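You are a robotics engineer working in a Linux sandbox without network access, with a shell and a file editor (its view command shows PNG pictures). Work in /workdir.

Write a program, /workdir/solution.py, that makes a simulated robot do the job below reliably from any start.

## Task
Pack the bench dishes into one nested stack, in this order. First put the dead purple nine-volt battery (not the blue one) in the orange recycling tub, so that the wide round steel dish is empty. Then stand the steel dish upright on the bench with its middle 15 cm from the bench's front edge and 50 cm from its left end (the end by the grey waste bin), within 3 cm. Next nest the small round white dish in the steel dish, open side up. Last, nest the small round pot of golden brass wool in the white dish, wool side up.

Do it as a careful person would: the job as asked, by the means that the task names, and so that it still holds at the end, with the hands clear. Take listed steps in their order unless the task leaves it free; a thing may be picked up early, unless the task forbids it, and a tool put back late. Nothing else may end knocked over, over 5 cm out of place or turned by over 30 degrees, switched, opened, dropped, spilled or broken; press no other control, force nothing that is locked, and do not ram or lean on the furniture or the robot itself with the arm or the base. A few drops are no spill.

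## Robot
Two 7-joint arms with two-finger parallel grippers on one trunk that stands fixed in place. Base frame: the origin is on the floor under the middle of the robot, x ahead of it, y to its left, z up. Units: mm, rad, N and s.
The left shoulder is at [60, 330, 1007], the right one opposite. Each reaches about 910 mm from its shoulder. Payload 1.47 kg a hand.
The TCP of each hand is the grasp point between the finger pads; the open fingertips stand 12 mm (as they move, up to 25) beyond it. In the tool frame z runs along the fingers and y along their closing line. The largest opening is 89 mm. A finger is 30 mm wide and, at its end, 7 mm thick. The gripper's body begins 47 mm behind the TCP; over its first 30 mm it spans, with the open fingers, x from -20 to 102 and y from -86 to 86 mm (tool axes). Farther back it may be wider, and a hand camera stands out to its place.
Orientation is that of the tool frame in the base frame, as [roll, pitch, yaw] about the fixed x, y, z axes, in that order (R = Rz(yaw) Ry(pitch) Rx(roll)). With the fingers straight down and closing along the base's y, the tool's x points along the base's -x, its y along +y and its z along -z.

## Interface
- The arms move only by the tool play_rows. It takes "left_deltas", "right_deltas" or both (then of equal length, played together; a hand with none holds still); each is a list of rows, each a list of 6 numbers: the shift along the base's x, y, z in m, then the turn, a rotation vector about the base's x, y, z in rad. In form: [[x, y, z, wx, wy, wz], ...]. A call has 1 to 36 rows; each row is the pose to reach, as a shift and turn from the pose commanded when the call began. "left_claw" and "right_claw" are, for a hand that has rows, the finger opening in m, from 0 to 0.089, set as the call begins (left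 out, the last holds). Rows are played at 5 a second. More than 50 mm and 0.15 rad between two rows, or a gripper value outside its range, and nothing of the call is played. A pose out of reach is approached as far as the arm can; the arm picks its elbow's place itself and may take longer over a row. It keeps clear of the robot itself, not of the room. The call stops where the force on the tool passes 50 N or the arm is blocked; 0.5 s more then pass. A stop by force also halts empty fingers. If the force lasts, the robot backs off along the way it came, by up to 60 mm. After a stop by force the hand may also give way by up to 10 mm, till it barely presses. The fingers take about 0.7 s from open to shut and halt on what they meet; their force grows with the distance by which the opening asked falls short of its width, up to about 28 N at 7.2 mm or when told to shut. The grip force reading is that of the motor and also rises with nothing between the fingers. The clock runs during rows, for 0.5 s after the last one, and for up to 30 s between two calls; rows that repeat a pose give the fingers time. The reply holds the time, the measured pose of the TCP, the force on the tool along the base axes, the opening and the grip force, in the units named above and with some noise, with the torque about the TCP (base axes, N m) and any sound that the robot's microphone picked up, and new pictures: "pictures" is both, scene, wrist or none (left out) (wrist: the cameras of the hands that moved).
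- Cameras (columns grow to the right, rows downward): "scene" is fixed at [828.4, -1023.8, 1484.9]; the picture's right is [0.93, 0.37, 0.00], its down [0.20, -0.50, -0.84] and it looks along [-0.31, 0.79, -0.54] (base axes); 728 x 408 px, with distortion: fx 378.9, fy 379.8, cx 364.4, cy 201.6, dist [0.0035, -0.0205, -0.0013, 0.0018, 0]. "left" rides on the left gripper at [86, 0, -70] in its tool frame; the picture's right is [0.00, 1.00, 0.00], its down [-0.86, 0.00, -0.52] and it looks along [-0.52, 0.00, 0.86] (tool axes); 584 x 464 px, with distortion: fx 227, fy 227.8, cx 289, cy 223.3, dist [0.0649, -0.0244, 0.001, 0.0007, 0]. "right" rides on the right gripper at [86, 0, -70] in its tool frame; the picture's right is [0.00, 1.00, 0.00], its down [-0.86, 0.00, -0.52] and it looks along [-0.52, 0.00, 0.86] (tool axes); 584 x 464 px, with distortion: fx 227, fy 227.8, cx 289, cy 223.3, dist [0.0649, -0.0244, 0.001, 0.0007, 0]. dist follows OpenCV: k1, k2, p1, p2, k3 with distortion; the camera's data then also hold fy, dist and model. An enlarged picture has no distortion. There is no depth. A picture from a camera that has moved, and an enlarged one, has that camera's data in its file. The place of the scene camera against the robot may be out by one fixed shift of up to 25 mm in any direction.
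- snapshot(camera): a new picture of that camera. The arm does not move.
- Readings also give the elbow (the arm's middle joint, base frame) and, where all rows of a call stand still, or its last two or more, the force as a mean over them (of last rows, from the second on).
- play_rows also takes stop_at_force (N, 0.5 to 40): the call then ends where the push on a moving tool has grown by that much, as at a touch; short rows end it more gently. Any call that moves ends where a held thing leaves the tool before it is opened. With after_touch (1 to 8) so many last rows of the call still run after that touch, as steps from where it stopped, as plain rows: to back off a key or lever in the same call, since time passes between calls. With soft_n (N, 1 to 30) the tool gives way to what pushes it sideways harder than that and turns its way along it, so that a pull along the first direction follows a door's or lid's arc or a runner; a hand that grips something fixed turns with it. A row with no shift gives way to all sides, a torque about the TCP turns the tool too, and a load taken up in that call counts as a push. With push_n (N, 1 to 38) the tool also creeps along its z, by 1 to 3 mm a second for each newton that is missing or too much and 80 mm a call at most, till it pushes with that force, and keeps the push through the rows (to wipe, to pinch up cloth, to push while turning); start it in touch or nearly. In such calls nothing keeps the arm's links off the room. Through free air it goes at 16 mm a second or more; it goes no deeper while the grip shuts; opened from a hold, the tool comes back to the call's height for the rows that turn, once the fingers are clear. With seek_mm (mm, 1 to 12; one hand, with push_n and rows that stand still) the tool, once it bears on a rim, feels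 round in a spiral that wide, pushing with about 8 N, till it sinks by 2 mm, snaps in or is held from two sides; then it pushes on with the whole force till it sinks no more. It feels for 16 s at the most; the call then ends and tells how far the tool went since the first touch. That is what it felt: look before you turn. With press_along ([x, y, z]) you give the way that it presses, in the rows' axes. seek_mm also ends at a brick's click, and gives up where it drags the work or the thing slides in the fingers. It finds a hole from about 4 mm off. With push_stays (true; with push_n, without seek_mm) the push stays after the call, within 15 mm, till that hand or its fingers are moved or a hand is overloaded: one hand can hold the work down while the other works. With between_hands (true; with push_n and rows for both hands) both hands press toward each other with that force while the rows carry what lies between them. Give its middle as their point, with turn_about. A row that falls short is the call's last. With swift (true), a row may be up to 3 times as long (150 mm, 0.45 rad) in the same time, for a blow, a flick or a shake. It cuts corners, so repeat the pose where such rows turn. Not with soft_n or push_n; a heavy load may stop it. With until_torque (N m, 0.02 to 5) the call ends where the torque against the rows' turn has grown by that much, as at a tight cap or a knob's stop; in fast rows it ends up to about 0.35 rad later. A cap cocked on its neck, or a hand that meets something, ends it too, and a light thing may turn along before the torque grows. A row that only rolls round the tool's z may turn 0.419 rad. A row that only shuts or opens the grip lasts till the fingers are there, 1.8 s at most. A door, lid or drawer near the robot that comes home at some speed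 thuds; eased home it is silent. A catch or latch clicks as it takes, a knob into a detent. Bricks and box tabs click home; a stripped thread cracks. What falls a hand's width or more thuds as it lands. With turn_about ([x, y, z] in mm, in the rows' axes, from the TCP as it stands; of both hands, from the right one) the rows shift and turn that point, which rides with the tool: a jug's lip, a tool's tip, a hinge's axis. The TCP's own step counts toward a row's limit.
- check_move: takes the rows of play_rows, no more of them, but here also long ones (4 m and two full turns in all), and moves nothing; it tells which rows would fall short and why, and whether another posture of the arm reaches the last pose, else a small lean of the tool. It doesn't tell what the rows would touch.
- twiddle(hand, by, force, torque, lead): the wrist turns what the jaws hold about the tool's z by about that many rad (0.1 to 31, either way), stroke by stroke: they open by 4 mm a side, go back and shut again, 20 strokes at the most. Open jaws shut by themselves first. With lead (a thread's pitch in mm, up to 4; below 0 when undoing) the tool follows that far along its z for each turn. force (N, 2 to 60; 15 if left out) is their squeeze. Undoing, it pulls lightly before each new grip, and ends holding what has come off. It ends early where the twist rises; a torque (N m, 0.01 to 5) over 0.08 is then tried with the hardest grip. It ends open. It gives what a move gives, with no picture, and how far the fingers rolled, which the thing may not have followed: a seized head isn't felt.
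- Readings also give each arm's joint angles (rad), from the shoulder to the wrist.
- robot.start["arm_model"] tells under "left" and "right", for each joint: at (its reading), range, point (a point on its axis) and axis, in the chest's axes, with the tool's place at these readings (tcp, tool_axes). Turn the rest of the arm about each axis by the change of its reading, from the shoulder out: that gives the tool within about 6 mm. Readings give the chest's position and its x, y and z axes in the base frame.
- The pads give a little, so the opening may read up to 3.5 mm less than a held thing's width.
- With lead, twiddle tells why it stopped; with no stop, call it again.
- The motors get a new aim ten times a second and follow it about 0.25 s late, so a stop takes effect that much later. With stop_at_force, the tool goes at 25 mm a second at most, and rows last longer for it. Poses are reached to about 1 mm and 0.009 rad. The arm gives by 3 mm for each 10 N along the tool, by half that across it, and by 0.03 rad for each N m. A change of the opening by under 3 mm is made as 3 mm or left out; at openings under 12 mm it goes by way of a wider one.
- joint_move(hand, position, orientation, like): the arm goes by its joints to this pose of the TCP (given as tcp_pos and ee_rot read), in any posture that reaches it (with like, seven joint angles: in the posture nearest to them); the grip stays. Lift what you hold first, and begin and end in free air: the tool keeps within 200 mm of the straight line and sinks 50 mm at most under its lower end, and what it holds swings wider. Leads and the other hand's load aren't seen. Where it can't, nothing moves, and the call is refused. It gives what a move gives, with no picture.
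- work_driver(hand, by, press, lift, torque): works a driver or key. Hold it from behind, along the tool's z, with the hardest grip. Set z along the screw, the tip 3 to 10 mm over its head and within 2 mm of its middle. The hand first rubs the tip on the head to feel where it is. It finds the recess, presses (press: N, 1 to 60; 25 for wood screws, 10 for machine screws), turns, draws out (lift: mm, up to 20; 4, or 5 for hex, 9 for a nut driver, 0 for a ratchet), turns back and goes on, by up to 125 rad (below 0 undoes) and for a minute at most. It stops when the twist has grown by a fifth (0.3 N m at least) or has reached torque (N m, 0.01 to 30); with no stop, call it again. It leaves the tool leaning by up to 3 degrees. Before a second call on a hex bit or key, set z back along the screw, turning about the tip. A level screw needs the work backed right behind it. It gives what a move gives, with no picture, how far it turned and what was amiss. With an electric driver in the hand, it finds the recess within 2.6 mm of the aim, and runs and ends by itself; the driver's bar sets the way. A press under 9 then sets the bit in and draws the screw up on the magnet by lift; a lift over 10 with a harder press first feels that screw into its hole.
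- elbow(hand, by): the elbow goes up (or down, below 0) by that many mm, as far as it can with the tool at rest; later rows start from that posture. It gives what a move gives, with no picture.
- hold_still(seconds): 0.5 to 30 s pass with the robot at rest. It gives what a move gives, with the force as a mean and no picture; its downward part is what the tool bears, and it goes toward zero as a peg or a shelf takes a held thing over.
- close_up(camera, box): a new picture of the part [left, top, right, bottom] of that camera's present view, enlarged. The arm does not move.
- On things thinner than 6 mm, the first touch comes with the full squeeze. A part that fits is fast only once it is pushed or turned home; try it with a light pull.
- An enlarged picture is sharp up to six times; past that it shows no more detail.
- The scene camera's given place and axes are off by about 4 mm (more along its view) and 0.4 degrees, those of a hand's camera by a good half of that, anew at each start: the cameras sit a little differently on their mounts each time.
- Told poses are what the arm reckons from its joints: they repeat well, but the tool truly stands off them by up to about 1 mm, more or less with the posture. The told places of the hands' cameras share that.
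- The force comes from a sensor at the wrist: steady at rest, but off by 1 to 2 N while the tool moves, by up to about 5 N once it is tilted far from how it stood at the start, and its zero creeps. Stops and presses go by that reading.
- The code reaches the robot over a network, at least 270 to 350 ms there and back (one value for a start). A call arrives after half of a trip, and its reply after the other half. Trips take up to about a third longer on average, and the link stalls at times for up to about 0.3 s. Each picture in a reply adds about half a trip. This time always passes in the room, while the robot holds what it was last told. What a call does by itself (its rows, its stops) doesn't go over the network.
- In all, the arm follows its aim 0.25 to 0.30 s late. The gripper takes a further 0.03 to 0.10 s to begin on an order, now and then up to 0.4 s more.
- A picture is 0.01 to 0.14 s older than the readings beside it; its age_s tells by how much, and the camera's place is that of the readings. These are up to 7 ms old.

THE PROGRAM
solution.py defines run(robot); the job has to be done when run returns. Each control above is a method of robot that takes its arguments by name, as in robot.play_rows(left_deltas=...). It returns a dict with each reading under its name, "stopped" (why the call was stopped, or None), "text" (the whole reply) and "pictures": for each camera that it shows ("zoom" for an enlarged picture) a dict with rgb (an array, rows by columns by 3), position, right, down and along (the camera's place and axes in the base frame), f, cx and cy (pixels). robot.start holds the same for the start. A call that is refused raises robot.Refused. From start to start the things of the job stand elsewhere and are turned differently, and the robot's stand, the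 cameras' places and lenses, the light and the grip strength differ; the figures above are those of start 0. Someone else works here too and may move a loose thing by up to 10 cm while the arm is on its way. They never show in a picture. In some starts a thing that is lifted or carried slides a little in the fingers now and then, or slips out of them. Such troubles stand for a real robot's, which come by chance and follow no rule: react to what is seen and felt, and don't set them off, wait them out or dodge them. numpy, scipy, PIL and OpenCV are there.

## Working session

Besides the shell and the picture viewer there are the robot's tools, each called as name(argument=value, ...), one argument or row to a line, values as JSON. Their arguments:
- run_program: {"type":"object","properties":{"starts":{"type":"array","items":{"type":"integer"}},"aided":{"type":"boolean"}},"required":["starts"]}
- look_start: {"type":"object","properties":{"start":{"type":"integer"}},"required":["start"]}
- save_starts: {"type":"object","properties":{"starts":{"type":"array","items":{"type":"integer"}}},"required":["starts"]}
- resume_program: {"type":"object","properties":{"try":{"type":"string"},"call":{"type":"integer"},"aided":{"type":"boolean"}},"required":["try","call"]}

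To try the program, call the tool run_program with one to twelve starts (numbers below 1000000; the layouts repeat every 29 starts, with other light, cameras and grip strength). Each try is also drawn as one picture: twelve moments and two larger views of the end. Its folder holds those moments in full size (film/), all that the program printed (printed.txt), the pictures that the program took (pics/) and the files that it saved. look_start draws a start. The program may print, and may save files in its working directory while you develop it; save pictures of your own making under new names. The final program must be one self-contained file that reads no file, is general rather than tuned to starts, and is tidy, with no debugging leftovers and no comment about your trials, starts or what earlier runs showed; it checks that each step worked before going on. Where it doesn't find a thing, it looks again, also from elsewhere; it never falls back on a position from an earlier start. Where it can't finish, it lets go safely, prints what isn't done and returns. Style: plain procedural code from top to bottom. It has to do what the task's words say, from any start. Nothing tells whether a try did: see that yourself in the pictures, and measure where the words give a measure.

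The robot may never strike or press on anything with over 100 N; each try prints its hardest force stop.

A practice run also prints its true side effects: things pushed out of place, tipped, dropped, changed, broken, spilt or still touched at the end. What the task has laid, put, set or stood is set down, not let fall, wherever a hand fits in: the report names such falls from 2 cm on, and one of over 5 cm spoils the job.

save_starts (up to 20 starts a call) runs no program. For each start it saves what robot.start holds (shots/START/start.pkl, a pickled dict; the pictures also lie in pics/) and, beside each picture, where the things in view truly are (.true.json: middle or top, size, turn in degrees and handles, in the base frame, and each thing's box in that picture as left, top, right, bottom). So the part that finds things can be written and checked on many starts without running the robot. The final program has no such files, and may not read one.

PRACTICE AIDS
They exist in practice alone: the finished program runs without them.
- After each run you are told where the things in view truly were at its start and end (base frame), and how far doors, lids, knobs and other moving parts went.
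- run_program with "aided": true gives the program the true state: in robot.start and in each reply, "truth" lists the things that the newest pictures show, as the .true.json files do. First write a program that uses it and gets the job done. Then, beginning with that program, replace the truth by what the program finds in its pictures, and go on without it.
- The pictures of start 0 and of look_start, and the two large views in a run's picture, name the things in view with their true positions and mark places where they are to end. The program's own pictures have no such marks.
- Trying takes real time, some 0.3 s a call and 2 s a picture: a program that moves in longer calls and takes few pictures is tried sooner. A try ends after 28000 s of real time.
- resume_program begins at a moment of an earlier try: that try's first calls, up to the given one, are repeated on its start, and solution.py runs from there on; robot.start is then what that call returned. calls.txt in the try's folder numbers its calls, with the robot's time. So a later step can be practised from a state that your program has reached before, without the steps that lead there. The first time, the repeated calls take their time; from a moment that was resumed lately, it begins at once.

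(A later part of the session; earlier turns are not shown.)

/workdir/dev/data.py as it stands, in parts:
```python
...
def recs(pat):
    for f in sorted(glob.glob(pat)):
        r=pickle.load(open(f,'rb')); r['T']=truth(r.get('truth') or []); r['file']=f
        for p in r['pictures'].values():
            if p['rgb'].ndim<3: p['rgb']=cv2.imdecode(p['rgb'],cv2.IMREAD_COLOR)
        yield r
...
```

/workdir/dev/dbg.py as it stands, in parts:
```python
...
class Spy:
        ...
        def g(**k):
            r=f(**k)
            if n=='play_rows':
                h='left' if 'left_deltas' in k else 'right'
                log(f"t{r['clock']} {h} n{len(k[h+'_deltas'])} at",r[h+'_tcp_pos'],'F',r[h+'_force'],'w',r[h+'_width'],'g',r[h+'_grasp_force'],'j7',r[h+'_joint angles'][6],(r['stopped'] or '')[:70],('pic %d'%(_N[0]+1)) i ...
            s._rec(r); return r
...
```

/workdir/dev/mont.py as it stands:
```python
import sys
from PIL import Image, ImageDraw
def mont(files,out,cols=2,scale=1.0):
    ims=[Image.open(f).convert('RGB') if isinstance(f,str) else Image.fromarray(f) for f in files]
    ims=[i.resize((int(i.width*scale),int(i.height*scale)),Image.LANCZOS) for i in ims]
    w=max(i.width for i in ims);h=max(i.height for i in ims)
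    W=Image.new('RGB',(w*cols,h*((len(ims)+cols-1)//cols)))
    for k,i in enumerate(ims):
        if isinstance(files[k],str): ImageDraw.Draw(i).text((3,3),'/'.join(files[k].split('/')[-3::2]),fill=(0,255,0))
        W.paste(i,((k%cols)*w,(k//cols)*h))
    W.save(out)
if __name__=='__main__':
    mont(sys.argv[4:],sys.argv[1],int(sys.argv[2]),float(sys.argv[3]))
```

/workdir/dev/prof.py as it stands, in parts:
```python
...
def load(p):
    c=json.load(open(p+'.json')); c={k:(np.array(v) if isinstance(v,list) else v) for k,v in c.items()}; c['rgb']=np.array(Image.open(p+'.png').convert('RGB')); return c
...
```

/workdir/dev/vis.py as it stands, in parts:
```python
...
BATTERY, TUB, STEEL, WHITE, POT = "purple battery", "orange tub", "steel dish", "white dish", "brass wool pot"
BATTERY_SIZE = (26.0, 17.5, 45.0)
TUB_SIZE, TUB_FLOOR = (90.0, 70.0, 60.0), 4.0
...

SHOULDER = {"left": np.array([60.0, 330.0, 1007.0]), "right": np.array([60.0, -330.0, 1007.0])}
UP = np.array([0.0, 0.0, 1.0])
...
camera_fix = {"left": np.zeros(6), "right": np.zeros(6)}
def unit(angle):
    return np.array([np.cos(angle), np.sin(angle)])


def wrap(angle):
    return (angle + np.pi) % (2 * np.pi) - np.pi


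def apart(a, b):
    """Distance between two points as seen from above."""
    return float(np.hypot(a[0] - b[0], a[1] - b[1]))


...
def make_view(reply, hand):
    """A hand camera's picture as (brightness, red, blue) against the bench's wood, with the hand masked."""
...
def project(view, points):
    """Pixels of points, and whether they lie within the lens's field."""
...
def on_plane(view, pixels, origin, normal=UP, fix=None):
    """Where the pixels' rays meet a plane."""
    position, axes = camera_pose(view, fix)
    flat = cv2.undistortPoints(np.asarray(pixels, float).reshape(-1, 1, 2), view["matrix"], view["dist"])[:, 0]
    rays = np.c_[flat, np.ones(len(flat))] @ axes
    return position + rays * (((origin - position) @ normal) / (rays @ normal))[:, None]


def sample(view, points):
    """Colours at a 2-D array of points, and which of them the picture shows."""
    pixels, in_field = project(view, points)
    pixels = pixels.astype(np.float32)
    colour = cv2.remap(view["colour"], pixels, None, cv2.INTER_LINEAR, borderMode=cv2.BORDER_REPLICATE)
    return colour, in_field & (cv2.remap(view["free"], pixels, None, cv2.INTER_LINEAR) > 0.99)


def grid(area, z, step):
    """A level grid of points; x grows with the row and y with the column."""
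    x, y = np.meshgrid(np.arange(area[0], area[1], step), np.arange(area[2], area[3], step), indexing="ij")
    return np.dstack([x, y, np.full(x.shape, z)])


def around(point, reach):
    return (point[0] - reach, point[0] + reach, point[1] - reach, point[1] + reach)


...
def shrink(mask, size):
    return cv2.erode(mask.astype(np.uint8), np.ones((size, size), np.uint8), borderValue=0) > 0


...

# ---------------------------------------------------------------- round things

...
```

View /tmp/a.png

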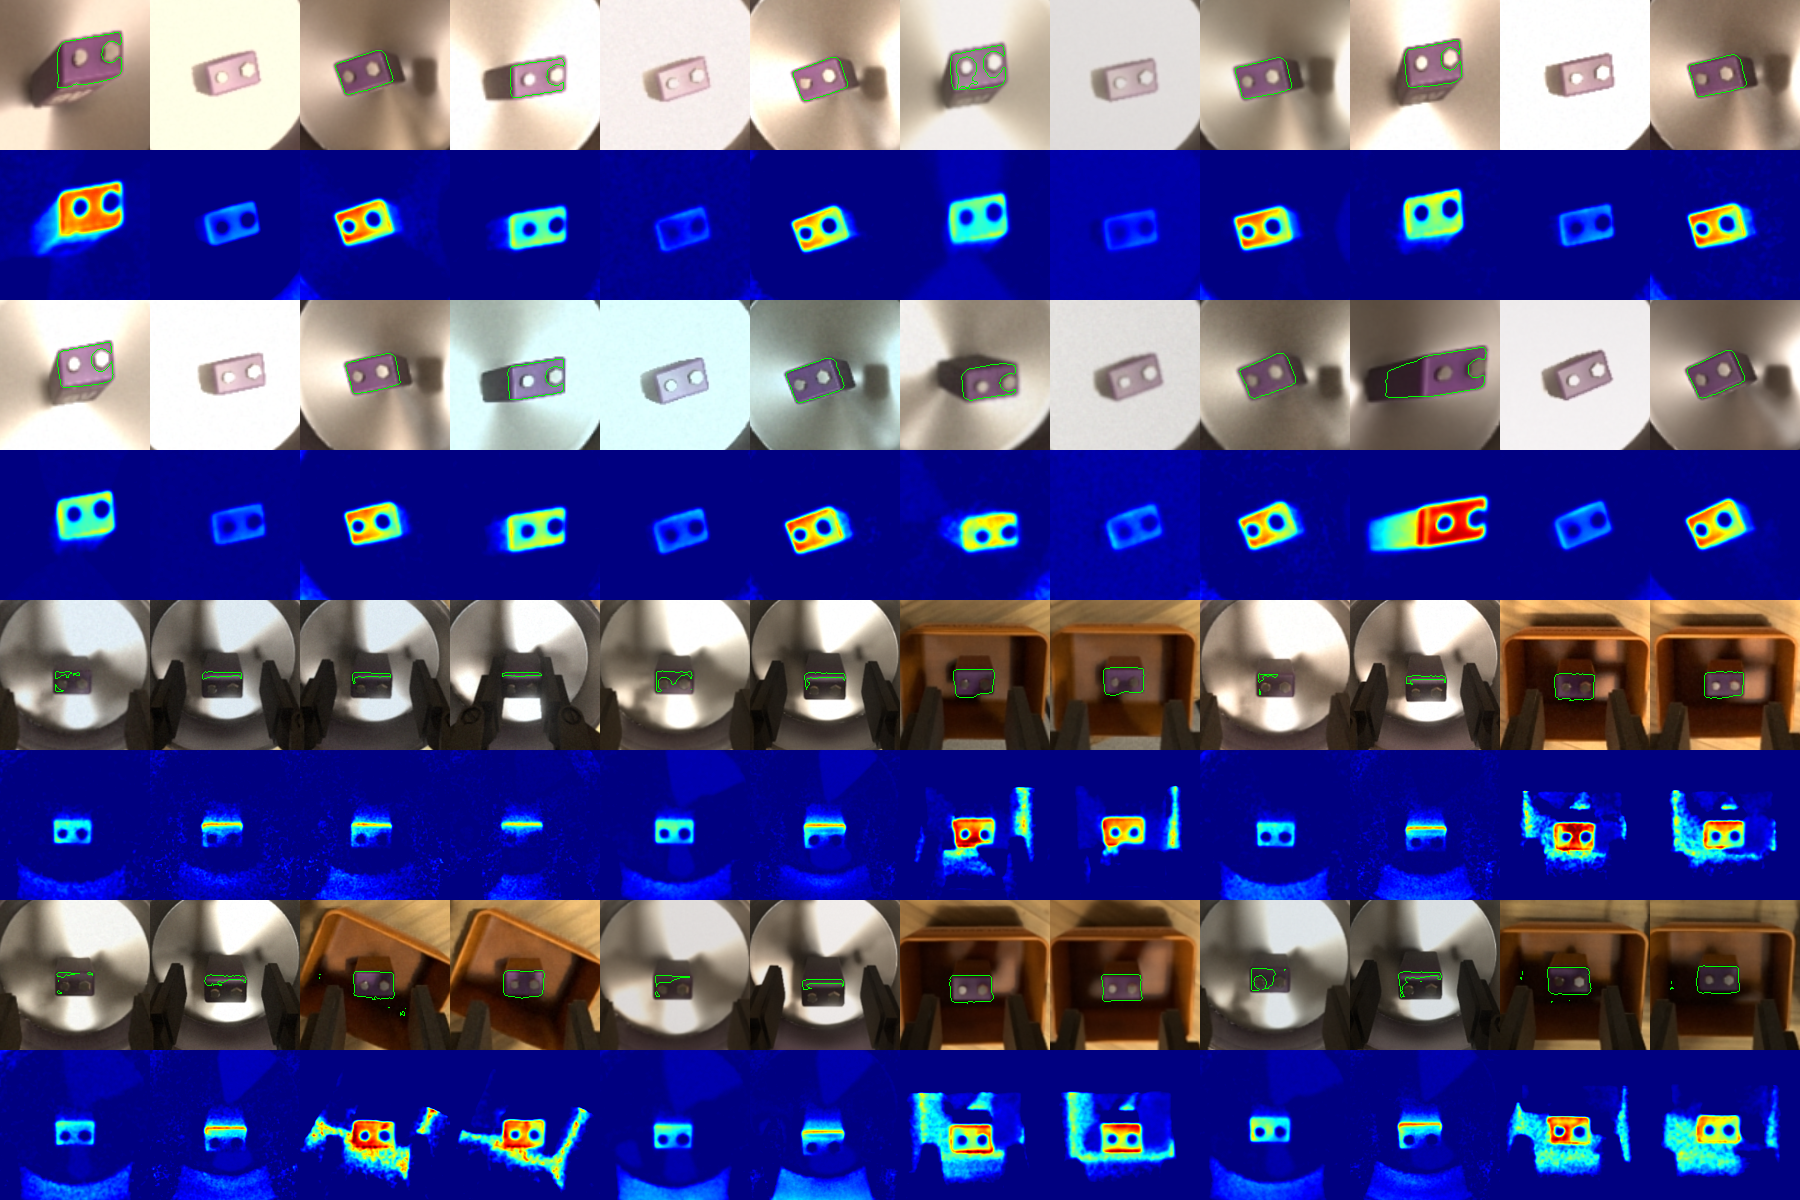

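```bash
cd /workdir/dev; python3 - <<'E'
import re
h=open('p0_head.py').read()
a=h.index('BATTERY_SIZE ='); b=h.index('SHOULDER =')
h=h[:a]+'''# For each thing: its size in each way that it can lie (length, width and corner radius of its top
# outline, and its height), the heights over the bench at which it can stand, and the mix of
# (brightness, red, blue) that falls off outward at that outline.
SIZES = {BATTERY: [(26.0, 17.5, 2.0, 45.0), (45.0, 26.0, 2.0, 17.5), (45.0, 17.5, 2.0, 26.0)],
         TUB: [(90.0, 70.0, 7.0, 60.0)], STEEL: [(149.0, 149.0, 74.5, 41.0)],
         WHITE: [(100.0, 100.0, 50.0, 32.0)], POT: [(62.0, 62.0, 31.0, 26.0)]}
STANDS = {BATTERY: (2.0, 14.0), TUB: (0.0,), STEEL: (0.0,), WHITE: (0.0, 14.0, 28.0), POT: (0.0, 21.0, 35.0)}
EDGE = {BATTERY: (0.0, 0.7, 1.0), TUB: (0.0, 1.0, -0.5), STEEL: (0.0, 0.0, 1.0),
        WHITE: (0.3, 0.0, 1.0), POT: (-0.4, 0.0, 0.0)}
FLOOR = {TUB: 4.0, STEEL: 14.0, WHITE: 7.0}

'''+h[b:]
open('p0_head.py','w').write(h)
v=open('p1_vision.py').read()
v=v[:v.index('# ---------------------------------------------------------------- round things')]
open('p1_vision.py','w').write(v)
E
cat > p2_things.py <<'E'
# ---------------------------------------------------------------- finding the things
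# A thing is a dict: name, size, top (the middle of its top outline), yaw and tilt.

def tilted(tilt):
    """The turn that tips the vertical by this level vector (direction times angle)."""
    return Rotation.from_rotvec([-tilt[1], tilt[0], 0.0])


def attitude(thing):
    return tilted(thing["tilt"]) * Rotation.from_euler("z", thing["yaw"])


def outline(size, count=72):
    """Points round a circle or a rectangle with round corners, and the outward directions there."""
    half, corner = np.array(size[:2]) / 2, size[2]
    points = unit(np.arange(count) * 2 * np.pi / count).T
    points = points * half / np.abs(points).max(axis=1, keepdims=True)
    inner = np.clip(points, corner - half, half - corner)
    outward = (points - inner) / np.linalg.norm(points - inner, axis=1, keepdims=True)
    return np.c_[inner + corner * outward, np.zeros(count)], np.c_[outward, np.zeros(count)]


def fit_outline(views, guess, z_slack=0.3, tilt_slack=0.003):
    """Fit a thing's outline to the edges near a guess; the slacks say how freely height and tilt may change."""
    ring, outward = outline(guess["size"])
    start = np.r_[guess["top"], guess["yaw"], guess["tilt"]]
    pose, weight = start, np.array([0.02, 0.02, 1 / z_slack, 0.5, 1 / tilt_slack, 1 / tilt_slack])

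    def posed(p):
        return dict(guess, top=p[:3], yaw=p[3], tilt=p[4:])

    def misses(p):
        turn = attitude(posed(p)).as_matrix()
        return np.concatenate([(((on_plane(view, pixels, p[:3], turn[:, 2]) - p[:3]) @ turn - ring[spokes])
                                * outward[spokes]).sum(axis=1) for view, spokes, pixels in edges])

    def residuals(p):
        miss = misses(p)
        return np.r_[miss / (1 + (miss / (0.3 * window)) ** 2) ** 0.35, (p - start) * weight]

    for window in (6.0, 4.0, 2.5):
        offsets = np.arange(-window - 1.5, window + 1.6, 0.5)
        points = pose[:3] + (ring[:, None] + outward[:, None] * offsets[:, None]) @ attitude(posed(pose)).as_matrix().T
        edges, shown_count = [], 0
        for view in views:
            colour, shown = sample(view, points)
            level = colour @ np.float32(EDGE[guess["name"]])
            fall = level[:, :-6] - level[:, 6:]
            best = (fall * (1 - 0.3 * (offsets[3:-3] / window) ** 2)).argmax(axis=1)
            spokes = np.flatnonzero(shown.all(axis=1))
            shown_count += len(spokes)
            spokes = spokes[fall[spokes, best[spokes]] > 0.06]
            if len(spokes):
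                edges.append((view, spokes, project(view, points[spokes, best[spokes] + 3])[0]))
        if sum(len(spokes) for _, spokes, _ in edges) < 15:
            return dict(guess, score=0.0)
        pose = least_squares(residuals, pose, x_scale=[1, 1, 1, 0.02, 0.02, 0.02], max_nfev=12).x
    return dict(posed(pose), score=np.sum(np.abs(misses(pose)) < 1.2) / max(shown_count, 30 * len(views)))


def inside_colour(views, thing):
    shares = np.linspace(*((0.15, 0.75) if thing["name"] == POT else (0.7, 0.92)), 10)
    points = thing["top"] + attitude(thing).apply(outline(thing["size"])[0])[:, None] * shares[:, None]
    colours, steps = [], []
    for view in views:
        colour, shown = sample(view, points)
        colours.append(colour[shown])
        steps.append(np.abs(np.diff(colour[..., 0], axis=0))[shown[1:] & shown[:-1]])
    colours, steps = np.concatenate(colours), np.concatenate(steps)
    if len(steps) < 100:
        return None
    return np.r_[np.median(colours, axis=0), steps.mean()]


def guesses(views, name, size, z, area):
    """The two places at this height where edges best follow the thing's outline."""
    step = 2.0
    points = grid(area, z, step)
    along_x, along_y, cover = np.zeros((3,) + points.shape[:2], np.float32)
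    for view in views:
        colour, shown = sample(view, points)
        slope_x, slope_y = np.gradient(cv2.GaussianBlur(colour @ np.float32(EDGE[name]), (0, 0), 1.0))
        shown = shrink(shown, 5)
        along_x += shown * slope_x / np.maximum(np.hypot(slope_x, slope_y), 0.04)
        along_y += shown * slope_y / np.maximum(np.hypot(slope_x, slope_y), 0.04)
        cover += shown
    yaws = np.arange(0, np.pi, 8.0 / size[0]) if size[0] > size[1] else [0.0]
    half, scores = int(np.hypot(size[0], size[1]) / 2 / step) + 1, []
    for yaw in yaws:
        ring, outward = (Rotation.from_euler("z", yaw).apply(part) for part in outline(size, 200))
        kernels = np.zeros((2 * half + 1, 2 * half + 1, 3), np.float32)
        np.add.at(kernels, tuple(np.round(ring[:, :2] / step + half).astype(int).T), (UP - outward) / 200)
        sums = [cv2.filter2D(image, -1, kernels[..., i], borderType=cv2.BORDER_CONSTANT)
                for i, image in enumerate((along_x, along_y, cover))]
        scores.append((sums[0] + sums[1]) / np.maximum(sums[2], 0.6 * min(len(views), 2)))
    score, best_yaw, found = np.max(scores, axis=0), np.argmax(scores, axis=0), []
    while len(found) < 2 and score.max() > 0.25:
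        row, col = np.unravel_index(score.argmax(), score.shape)
        found.append(dict(name=name, size=size, top=points[row, col], yaw=yaws[best_yaw[row, col]], tilt=np.zeros(2),
                          score=score[row, col]))
        cv2.circle(score, (int(col), int(row)), int(0.25 * size[0] / step) + 2, 0, -1)
    return found


E
cat > t_find.py <<'E'
from data import *
import vis as V, time, os
np.set_printoptions(precision=2,suppress=True,linewidth=200)
FIX=pickle.load(open('fix007.pkl','rb'))
K={V.STEEL:'steel',V.WHITE:'white',V.POT:'pot',V.TUB:'tub',V.BATTERY:'battery'}
def true_thing(T,n):
    t=T[K[n]]; size=V.SIZES[n][0]
    return dict(name=n,size=size,top=np.r_[t['centre'][:2],t['foot_top_z'][0]+size[3]],yaw=np.radians(t['yaw']+(90 if n==V.BATTERY else 0)),tilt=np.zeros(2))
if __name__=='__main__':
  for n,h,idx in ((V.TUB,'left',(4,5)),(V.BATTERY,'left',(6,7)),(V.STEEL,'left',(6,7)),(V.WHITE,'right',(4,5)),(V.POT,'right',(6,7))):
    print(n)
    for s in (1,4,7,9,14,16,20,24):
        R=list(recs(f'../runs/007_start{s}/rec_*.pkl'))
        V.camera_fix[h]=FIX[s,h]
        rs=[r for r in R[1:] if h in r['pictures']]
        vs=[V.make_view(rs[i],h) for i in idx]
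        T=true_thing(rs[idx[1]]['T'],n); t=time.time()
        G=[g for size in V.SIZES[n] for st in V.STANDS[n] for g in V.guesses(vs,n,size,900+st+size[3],V.around(T['top'],190))]
        G.sort(key=lambda g:-g['score']); t1=time.time()-t
        F=[V.fit_outline(vs,g,10,0.003 if n in (V.TUB,V.BATTERY) else .2) for g in G[:4]]
        f=F[0]
        print(s,'g',np.array([g['score'] for g in G[:4]]),'f',np.array([f['score'] for f in F]),'err',f['top']-T['top'],round(np.degrees(V.wrap(2*(f['yaw']-T['yaw']))/2),1),f['tilt'],f['size'][3],V.inside_colour(vs,f),round(t1,2),round(time.time()-t,2))
E
cat p0_head.py p1_vision.py p2_things.py > vis.py; python3 t_find.py
```

```text
orange tub
1 g [0.96 0.42] f [0.74 0.33] err [ 0.61 -0.24 -4.4 ] -0.2 [0. 0.] 60.0 [-0.97  0.41 -0.84  0.06] 0.19 0.26
4 g [1.   0.42] f [0.75 0.27] err [-0.45  0.56 -6.7 ] -0.3 [-0.  0.] 60.0 [-1.01  0.41 -0.86  0.07] 0.18 0.25
7 g [0.99 0.48] f [0.75 0.35] err [ 0.44 -0.32 -4.21] -0.0 [-0.  0.] 60.0 [-1.15  0.45 -0.72  0.07] 0.18 0.24
9 g [0.99 0.47] f [0.84 0.4 ] err [-0.11  1.53 -6.13] 0.1 [-0.  0.] 60.0 [-1.12  0.42 -0.8   0.07] 0.18 0.25
14 g [0.97 0.45] f [0.76 0.29] err [ 1.6  -1.04 -3.84] -0.3 [-0.  0.] 60.0 [-1.17  0.44 -0.96  0.07] 0.19 0.25
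16 g [0.99 0.42] f [0.83 0.28] err [ 0.69  2.   -5.23] 0.0 [0. 0.] 60.0 [-0.98  0.4  -0.93  0.07] 0.19 0.26
20 g [0.99 0.47] f [0.73 0.36] err [-0.21  0.15 -3.91] -0.4 [0. 0.] 60.0 [-1.09  0.4  -0.55  0.08] 0.18 0.25
24 g [0.99 0.39] f [0.85 0.22] err [ 0.71  1.66 -5.5 ] -0.5 [0. 0.] 60.0 [-1.03  0.39 -0.86  0.06] 0.19 0.25
purple battery
1 g [0.9  0.84 0.63 0.63] f [1.   1.   0.6  0.35] err [-0.04 -0.58 -2.36] 89.8 [ 0. -0.] 45.0 [-0.06 -0.06  0.55  0.02] 0.42 0.54
4 g [0.79 0.75 0.66 0.63] f [1.   0.58 1.   0.62] err [-0.74 -1.25 -2.71] 90.0 [0. 0.] 45.0 [-0.   -0.04  0.48  0.01] 0.41 0.53
7 g [0.74 0.63 0.52 0.45] f [1.   1.   0.75 0.28] err [-0.28 -0.55 -2.18] -89.1 [0. 0.] 45.0 [-0.05 -0.08  0.5   0.02] 0.41 0.52
9 g [0.88 0.77 0.56 0.54] f [1.   1.   0.5  0.53] err [-0.33 -0.28 -2.64] -89.9 [0. 0.] 45.0 [-0.13 -0.06  0.56  0.02] 0.41 0.53
14 g [0.89 0.75 0.53 0.51] f [1.   1.   0.58 0.36] err [ 0.74 -2.11 -2.05] 89.8 [0. 0.] 45.0 [-0.09 -0.06  0.52  0.02] 0.41 0.52
16 g [0.9  0.79 0.68 0.64] f [1.   1.   0.54 0.53] err [ 0.43  0.54 -2.38] 89.7 [ 0. -0.] 45.0 [-0.14 -0.05  0.54  0.02] 0.41 0.52
20 g [0.83 0.7  0.67 0.67] f [1.   1.   0.65 0.62] err [-0.69 -0.74 -2.35] -89.7 [0. 0.] 45.0 [-0.17 -0.06  0.54  0.02] 0.42 0.54
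24 g [0.91 0.75 0.69 0.65] f [1.   1.   0.72 0.75] err [-0.06  0.08 -2.44] 89.7 [-0.  0.] 45.0 [-0.16 -0.03  0.54  0.02] 0.42 0.51
steel dish
1 g [1.] f [0.97] err [-0.27  0.05  1.31] 83.2 [-0.    0.01] 41.0 [-0.51 -0.1   0.36  0.05] 0.01 0.04
4 g [1.] f [1.] err [-0.39 -0.33  0.19] -63.0 [0.01 0.02] 41.0 [-0.5  -0.09  0.32  0.05] 0.01 0.04
7 g [1.] f [0.97] err [-0.51  0.12  0.22] -81.1 [-0.    0.01] 41.0 [-0.6  -0.09  0.35  0.05] 0.01 0.05
9 g [1.] f [0.99] err [-0.72  0.49  0.63] 81.6 [-0.01  0.02] 41.0 [-0.62 -0.1   0.36  0.06] 0.01 0.04
14 g [1.] f [1.] err [ 0.32 -1.47  1.12] 66.3 [-0.01  0.02] 41.0 [-0.64 -0.1   0.35  0.05] 0.01 0.04
16 g [1.] f [0.98] err [0.21 1.14 0.94] -83.6 [0.   0.01] 41.0 [-0.55 -0.1   0.34  0.05] 0.01 0.04
20 g [1.] f [0.99] err [-0.61  0.05  1.57] -66.7 [0.01 0.01] 41.0 [-0.65 -0.11  0.36  0.05] 0.01 0.04
24 g [1.] f [0.99] err [-0.42  0.85  0.14] 79.8 [-0.    0.01] 41.0 [-0.62 -0.1   0.34  0.05] 0.01 0.04
white dish
1 g [1.   0.66 0.4  0.38] f [1.   1.   0.32 0.36] err [ 0.07 -0.57 -2.52] -3.0 [ 0. -0.] 32.0 [ 0.21 -0.14  0.3   0.01] 0.03 0.13
4 g [1.   0.56 0.37 0.25] f [1.   1.   0.49 0.24] err [-0.29  0.4  -3.57] 88.7 [-0. -0.] 32.0 [ 0.31 -0.16  0.32  0.01] 0.03 0.14
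7 g [1.   0.64 0.36 0.35] f [1.  1.  1.  0.3] err [-0.56 -1.06 -2.43] 89.6 [ 0. -0.] 32.0 [ 0.19 -0.14  0.29  0.01] 0.03 0.14
9 g [1.   0.59 0.4  0.39] f [1.   1.   0.56 0.41] err [ 0.42 -0.19 -1.99] -56.8 [0.01 0.  ] 32.0 [ 0.21 -0.14  0.31  0.01] 0.03 0.14
14 g [1.   0.61 0.38 0.3 ] f [1.   1.   1.   0.29] err [-1.29 -0.93 -2.68] 15.6 [-0. -0.] 32.0 [ 0.28 -0.15  0.32  0.01] 0.03 0.14
16 g [1.   0.64 0.38 0.28] f [1.   1.   1.   0.25] err [-0.07 -0.26 -3.03] -82.7 [0. 0.] 32.0 [ 0.14 -0.13  0.3   0.01] 0.03 0.14
20 g [1.   0.65 0.38] f [1. 1. 1.] err [-0.95  0.5  -2.92] -31.0 [ 0. -0.] 32.0 [ 0.22 -0.15  0.32  0.01] 0.03 0.11
24 g [1.   0.61 0.41 0.33] f [1.   1.   1.   0.25] err [-0.4  -0.36 -3.09] -41.6 [-0. -0.] 32.0 [ 0.12 -0.14  0.3   0.01] 0.03 0.14
brass wool pot
1 g [0.93 0.44 0.38 0.38] f [0.68 0.7  0.   0.23] err [ 2.05 -0.56 -2.5 ] -31.1 [0.26 0.02] 26.0 [-0.59  0.03 -0.3   0.1 ] 0.03 0.12
4 g [0.91 0.55 0.48 0.47] f [0.76 0.33 0.4  0.33] err [-1.01  1.22 -3.64] 67.2 [-0.18  0.09] 26.0 [-0.53  0.04 -0.32  0.14] 0.03 0.14
7 g [0.84 0.46 0.43 0.41] f [0.72 0.43 0.21 0.4 ] err [-1.65 -0.73 -4.06] 57.8 [-0.21  0.03] 26.0 [-0.57  0.03 -0.31  0.12] 0.02 0.13
9 g [0.98 0.49 0.48 0.48] f [0.7  0.47 0.36 0.31] err [-1.11 -0.14 -2.49] -23.9 [-0.23  0.01] 26.0 [-0.65  0.04 -0.31  0.16] 0.03 0.14
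14 g [0.9  0.66 0.58 0.49] f [0.68 0.69 0.44 0.47] err [-2.87 -0.32 -3.32] 22.5 [-0.22  0.06] 26.0 [-0.48  0.03 -0.31  0.14] 0.02 0.13
16 g [0.85 0.53 0.5  0.49] f [0.67 0.39 0.5  0.38] err [ 1.58 -1.05 -4.1 ] 27.2 [ 0.18 -0.09] 26.0 [-0.51  0.02 -0.31  0.11] 0.03 0.12
20 g [0.88 0.52 0.47 0.46] f [0.76 0.34 0.67 0.24] err [ 0.5  -0.04 -2.02] 51.5 [ 0.2  -0.04] 26.0 [-0.66  0.04 -0.33  0.15] 0.02 0.12
24 g [0.82 0.5  0.4  0.4 ] f [0.69 0.58 0.26 0.32] err [-1.49 -0.12 -3.91] 50.7 [-0.17  0.09] 26.0 [-0.58  0.03 -0.3   0.16] 0.03 0.13
```

```bash
cd /workdir/dev; cat > t_size.py <<'E'
from t_find import *
for n,h,idx in ((V.TUB,'left',(4,5)),(V.BATTERY,'left',(6,7)),(V.WHITE,'right',(4,5)),(V.POT,'right',(6,7))):
    D=[]
    for s in (1,4,7,9,14,16,20,24):
        R=list(recs(f'../runs/007_start{s}/rec_*.pkl'))
        rs=[r for r in R[1:] if h in r['pictures']]
        D.append((FIX[s,h],[V.make_view(rs[i],h) for i in idx],true_thing(rs[idx[1]]['T'],n)))
    base=V.SIZES[n][0]
    for d in (1,0,-1,-2,-3,-4,-5):
        out=[]
        for fx,vs,T in D:
            V.camera_fix[h]=fx
            size=(base[0]+d,base[1]+d,base[2]+(d/2 if base[0]==base[1] else 0),base[3])
            f=V.fit_outline(vs,dict(T,size=size,yaw=T['yaw']+(np.pi/2 if n==V.BATTERY else 0)),10,0.003 if n in (V.TUB,V.BATTERY) else .2)
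            out.append(np.r_[f['score'],f['top'][2]-T['top'][2],V.apart(f['top'],T['top']),np.hypot(*f['tilt'])])
        print(n,size,np.mean(out,axis=0),np.std(out,axis=0))
E
python3 t_size.py
```

```text
orange tub (91.0, 71.0, 7.0, 60.0) [ 0.75 -6.36  1.27  0.  ] [0.09 1.07 0.67 0.  ]
orange tub (90.0, 70.0, 7.0, 60.0) [ 0.78 -4.96  1.19  0.  ] [0.04 1.01 0.67 0.  ]
orange tub (89.0, 69.0, 7.0, 60.0) [ 0.83 -3.12  0.88  0.  ] [0.06 0.72 0.56 0.  ]
orange tub (88.0, 68.0, 7.0, 60.0) [ 0.89 -1.46  0.73  0.  ] [0.02 0.44 0.51 0.  ]
orange tub (87.0, 67.0, 7.0, 60.0) [ 0.93 -0.2   0.77  0.  ] [0.04 0.44 0.49 0.  ]
orange tub (86.0, 66.0, 7.0, 60.0) [0.92 1.21 0.75 0.  ] [0.03 0.47 0.53 0.  ]
orange tub (85.0, 65.0, 7.0, 60.0) [0.9  2.45 0.75 0.  ] [0.04 0.51 0.54 0.  ]
purple battery (27.0, 18.5, 2.0, 45.0) [ 0.99 -3.3   0.87  0.  ] [0.02 0.29 0.61 0.  ]
purple battery (26.0, 17.5, 2.0, 45.0) [ 1.   -2.42  0.89  0.  ] [0.   0.21 0.63 0.  ]
purple battery (25.0, 16.5, 2.0, 45.0) [ 0.83 -0.42  0.9   0.  ] [0.04 0.21 0.64 0.  ]
purple battery (24.0, 15.5, 2.0, 45.0) [0.71 1.64 0.91 0.  ] [0.04 0.29 0.63 0.  ]
purple battery (23.0, 14.5, 2.0, 45.0) [0.59 2.72 0.88 0.  ] [0.02 0.66 0.6  0.  ]
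purple battery (22.0, 13.5, 2.0, 45.0) [0.52 3.71 1.08 0.  ] [0.02 0.76 0.54 0.  ]
purple battery (21.0, 12.5, 2.0, 45.0) [0.47 5.75 1.12 0.  ] [0.03 3.14 0.5  0.  ]
white dish (101.0, 101.0, 50.5, 32.0) [ 1.   -3.19  0.8   0.01] [0.   0.44 0.43 0.  ]
white dish (100.0, 100.0, 50.0, 32.0) [ 1.   -2.76  0.75  0.  ] [0.   0.46 0.41 0.  ]
white dish (99.0, 99.0, 49.5, 32.0) [ 1.   -2.73  0.75  0.01] [0.   0.42 0.41 0.  ]
white dish (98.0, 98.0, 49.0, 32.0) [ 1.   -2.61  0.8   0.01] [0.   0.45 0.43 0.  ]
white dish (97.0, 97.0, 48.5, 32.0) [ 1.   -2.65  0.79  0.01] [0.   0.39 0.45 0.  ]
white dish (96.0, 96.0, 48.0, 32.0) [ 1.   -2.66  0.78  0.01] [0.   0.57 0.48 0.  ]
white dish (95.0, 95.0, 47.5, 32.0) [ 1.   -2.71  0.78  0.01] [0.   0.53 0.49 0.  ]
brass wool pot (63.0, 63.0, 31.5, 26.0) [ 0.66 -4.68  1.66  0.28] [0.02 0.85 0.59 0.06]
brass wool pot (62.0, 62.0, 31.0, 26.0) [ 0.7  -3.32  1.36  0.21] [0.03 0.78 0.62 0.05]
brass wool pot (61.0, 61.0, 30.5, 26.0) [ 0.79 -2.02  1.17  0.17] [0.06 0.82 0.47 0.02]
brass wool pot (60.0, 60.0, 30.0, 26.0) [ 0.91 -0.71  0.99  0.08] [0.04 0.67 0.38 0.04]
brass wool pot (59.0, 59.0, 29.5, 26.0) [0.94 0.26 0.76 0.03] [0.04 0.78 0.36 0.01]
brass wool pot (58.0, 58.0, 29.0, 26.0) [0.93 0.5  0.8  0.04] [0.03 0.96 0.35 0.01]
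brass wool pot (57.0, 57.0, 28.5, 26.0) [0.91 0.26 0.81 0.06] [0.03 0.93 0.41 0.05]
```

```bash
cd /workdir/dev; python3 - <<'E'
h=open('p0_head.py').read()
h=h.replace('''SIZES = {BATTERY: [(26.0, 17.5, 2.0, 45.0), (45.0, 26.0, 2.0, 17.5), (45.0, 17.5, 2.0, 26.0)],
         TUB: [(90.0, 70.0, 7.0, 60.0)], STEEL: [(149.0, 149.0, 74.5, 41.0)],
         WHITE: [(100.0, 100.0, 50.0, 32.0)], POT: [(62.0, 62.0, 31.0, 26.0)]}''','''SIZES = {BATTERY: [(26.0, 17.0, 2.0, 44.0), (44.0, 26.0, 2.0, 17.0), (44.0, 17.0, 2.0, 26.0)],
         TUB: [(87.0, 67.0, 7.0, 60.0)], STEEL: [(149.0, 149.0, 74.5, 41.0)],
         WHITE: [(99.0, 99.0, 49.5, 30.0)], POT: [(59.0, 59.0, 29.5, 26.0)]}''')
open('p0_head.py','w').write(h)
E
cat p0_head.py p1_vision.py p2_things.py > vis.py
sed -i "s/+(90 if n==V.BATTERY else 0)//" t_find.py
cat > t_fp.py <<'E'
from t_find import *
rows=[]
def test(vs,T,tag,names,area):
    for n in names:
        G=[g for size in V.SIZES[n] for st in V.STANDS[n] for g in V.guesses(vs,n,size,900+st+size[3],area)]
        G.sort(key=lambda g:-g['score'])
        for g in G[:6]:
            f=V.fit_outline(vs,g,10 if len(vs)>1 else 1,0.003 if n in (V.TUB,V.BATTERY) else .1)
            if f['score']<.3: continue
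            cs=[V.inside_colour([v],f) for v in vs]; cs=[c for c in cs if c is not None]
            if not cs: continue
            t=true_thing(T,n) if K[n] in T else None
            e=np.linalg.norm(f['top']-t['top']) if t else 999
            rows.append((n,tag,e,g['score'],f['score'],np.mean(cs,axis=0),f['top'],f['size'][3],f['tilt']))
for s in (1,4,7,9,14,16,20,24):
    R=list(recs(f'../runs/007_start{s}/rec_*.pkl'))
    T={}
    for r in R: T.update(r['T'])
    for h in ('left','right'):
        V.camera_fix[h]=FIX[s,h]
        rs=[r for r in R[1:] if h in r['pictures']]
        vs=[V.make_view(r,h) for r in rs]
        test(vs[:4],T,(s,h,'survey'),K,(330,900,-200,620) if h=='left' else (330,900,-800,100))
        for i in (4,6): test(vs[i:i+2],T,(s,h,i),K,V.around((vs[i]['position']+vs[i+1]['position'])/2,230))
pickle.dump(rows,open('/tmp/rows.pkl','wb'))
E
time python3 t_fp.py; cat > /tmp/s.py <<'E'
import pickle,numpy as np
np.set_printoptions(precision=2,suppress=True,linewidth=200)
R=pickle.load(open('/tmp/rows.pkl','rb'))
for n in sorted({r[0] for r in R}):
    tp=[r for r in R if r[0]==n and r[2]<6]; fp=[r for r in R if r[0]==n and r[2]>=6]
    A=np.array([np.r_[r[3],r[4],r[5]] for r in tp]); print(n,len(tp),'min',A.min(0),'p10',np.percentile(A,10,axis=0),'max',A.max(0))
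    lo,hi=A.min(0)[2:5]-.1,A.max(0)[2:5]+.1
    near=[r for r in fp if (r[5][:3]>lo).all() and (r[5][:3]<hi).all()]
    print('  fp',len(fp),'with like colour',len(near))
    for r in sorted(near,key=lambda r:-r[4])[:9]: print('    ',r[1],round(r[2]),round(r[3],2),round(r[4],2),r[5],r[6].round(),r[7],r[8])
E
python3 /tmp/s.py
```

```text
brass wool pot 43 min [ 0.44  0.88 -0.86  0.01 -0.36  0.08] p10 [ 0.5   0.93 -0.74  0.02 -0.34  0.09] max [ 0.99  1.   -0.47  0.05 -0.29  0.18]
  fp 185 with like colour 5
     (20, 'right', 4) 13 0.54 0.85 [-0.73  0.03 -0.33  0.13] [ 458. -411.  934.] 26.0 [-0.   -0.01]
     (7, 'right', 4) 44 0.59 0.72 [-0.67  0.03 -0.33  0.15] [ 650. -348.  958.] 26.0 [-0.07  0.12]
     (20, 'right', 4) 46 0.42 0.6 [-0.75  0.03 -0.26  0.12] [ 464. -393.  961.] 26.0 [-0.03 -0.11]
     (16, 'right', 4) 39 0.49 0.49 [-0.66  0.03 -0.31  0.14] [ 578. -507.  950.] 26.0 [-0.12  0.22]
     (1, 'right', 6) 31 0.42 0.42 [-0.61  0.01 -0.24  0.09] [ 656. -326.  955.] 26.0 [ 0.45 -0.18]
orange tub 15 min [ 0.62  0.43 -1.45  0.36 -1.07  0.04] p10 [ 0.65  0.83 -1.18  0.37 -1.04  0.05] max [ 0.99  0.99 -0.64  0.45 -0.42  0.08]
  fp 52 with like colour 20
     (4, 'left', 'survey') 8 0.92 0.64 [-0.81  0.38 -0.82  0.07] [632. 321. 959.] 60.0 [-0. -0.]
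     (1, 'left', 6) 33 0.6 0.59 [-0.71  0.35 -0.72  0.07] [723. 307. 972.] 60.0 [-0. -0.]
     (24, 'left', 'survey') 21 0.77 0.57 [-0.81  0.38 -0.8   0.07] [694. 263. 967.] 60.0 [-0. -0.]
     (1, 'left', 'survey') 28 0.72 0.56 [-0.55  0.33 -0.6   0.04] [705. 336. 950.] 60.0 [-0.  0.]
     (14, 'left', 'survey') 15 0.69 0.55 [-0.96  0.41 -0.93  0.06] [604. 455. 960.] 60.0 [ 0. -0.]
     (9, 'left', 6) 37 0.54 0.55 [-0.79  0.36 -0.81  0.07] [685. 396. 970.] 60.0 [-0.  0.]
     (7, 'left', 6) 35 0.4 0.53 [-0.79  0.39 -0.86  0.06] [742. 399. 954.] 60.0 [-0. -0.]
     (24, 'left', 6) 30 0.6 0.53 [-0.74  0.35 -0.86  0.05] [697. 236. 972.] 60.0 [-0. -0.]
     (20, 'left', 'survey') 26 0.59 0.51 [-1.17  0.37 -0.39  0.09] [471. 310. 958.] 60.0 [ 0. -0.]
purple battery 31 min [ 0.49  0.51 -0.34 -0.02  0.55  0.01] p10 [ 0.7   0.78 -0.28 -0.    0.58  0.01] max [0.91 1.   0.03 0.2  0.82 0.07]
  fp 243 with like colour 29
     (7, 'left', 'survey') 8 0.92 1.0 [-0.19  0.06  0.64  0.02] [637. 211. 966.] 44.0 [-0.  0.]
     (7, 'left', 'survey') 8 0.86 1.0 [-0.19  0.06  0.64  0.02] [637. 211. 965.] 44.0 [-0.  0.]
     (14, 'left', 'survey') 6 0.93 1.0 [-0.12  0.06  0.67  0.02] [638. 210. 964.] 44.0 [-0.  0.]
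     (9, 'left', 'survey') 7 0.94 0.99 [-0.19  0.07  0.7   0.02] [637. 211. 964.] 44.0 [-0.  0.]
     (9, 'left', 'survey') 7 0.88 0.99 [-0.19  0.07  0.7   0.02] [637. 211. 964.] 44.0 [-0.  0.]
     (1, 'left', 'survey') 9 0.92 0.99 [-0.23  0.16  0.77  0.02] [637. 163. 966.] 44.0 [-0.  0.]
     (1, 'left', 'survey') 8 0.85 0.97 [-0.23  0.16  0.77  0.02] [637. 163. 965.] 44.0 [-0.  0.]
     (1, 'left', 4) 8 0.85 0.84 [-0.28  0.23  0.83  0.03] [637. 156. 952.] 44.0 [0. 0.]
     (24, 'left', 4) 25 0.72 0.83 [-0.33  0.18  0.8   0.03] [601. 128. 973.] 44.0 [0. 0.]
steel dish 23 min [ 0.44  0.83 -0.69 -0.13  0.28  0.05] p10 [ 0.68  0.88 -0.68 -0.12  0.3   0.05] max [ 1.    1.   -0.31 -0.09  0.36  0.1 ]
  fp 5 with like colour 0
white dish 65 min [ 0.35  0.71  0.09 -0.17  0.29  0.  ] p10 [ 0.4   1.    0.13 -0.16  0.29  0.01] max [ 1.    1.    0.38 -0.12  0.39  0.02]
  fp 101 with like colour 37
     (14, 'left', 'survey') 352 0.82 0.82 [ 0.2  -0.17  0.35  0.03] [631. 216. 960.] 30.0 [0.01 0.  ]
     (7, 'left', 'survey') 392 0.81 0.81 [ 0.14 -0.15  0.34  0.03] [630. 218. 961.] 30.0 [-0.02  0.01]
     (9, 'left', 'survey') 387 0.82 0.81 [ 0.15 -0.16  0.35  0.04] [630. 218. 960.] 30.0 [-0.02 -0.01]
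     (4, 'left', 'survey') 358 0.43 0.71 [ 0.11 -0.18  0.35  0.03] [591. 171. 943.] 30.0 [-0.01  0.06]
     (14, 'left', 'survey') 349 0.47 0.67 [ 0.2  -0.17  0.35  0.03] [633. 214. 956.] 30.0 [ 0.02 -0.05]
     (1, 'left', 6) 342 0.46 0.62 [ 0.19 -0.21  0.37  0.04] [637. 149. 964.] 30.0 [-0.01  0.03]
     (9, 'left', 6) 393 0.44 0.59 [ 0.   -0.19  0.41  0.04] [642. 221. 964.] 30.0 [-0.02 -0.04]
     (14, 'left', 6) 335 0.47 0.58 [ 0.2  -0.19  0.39  0.03] [641. 201. 935.] 30.0 [-0.11 -0.2 ]
     (4, 'left', 'survey') 359 0.75 0.58 [ 0.11 -0.18  0.35  0.03] [589. 172. 949.] 30.0 [0.01 0.04]
real	1m37.452s
user	1m38.188s
sys	0m0.519s
```

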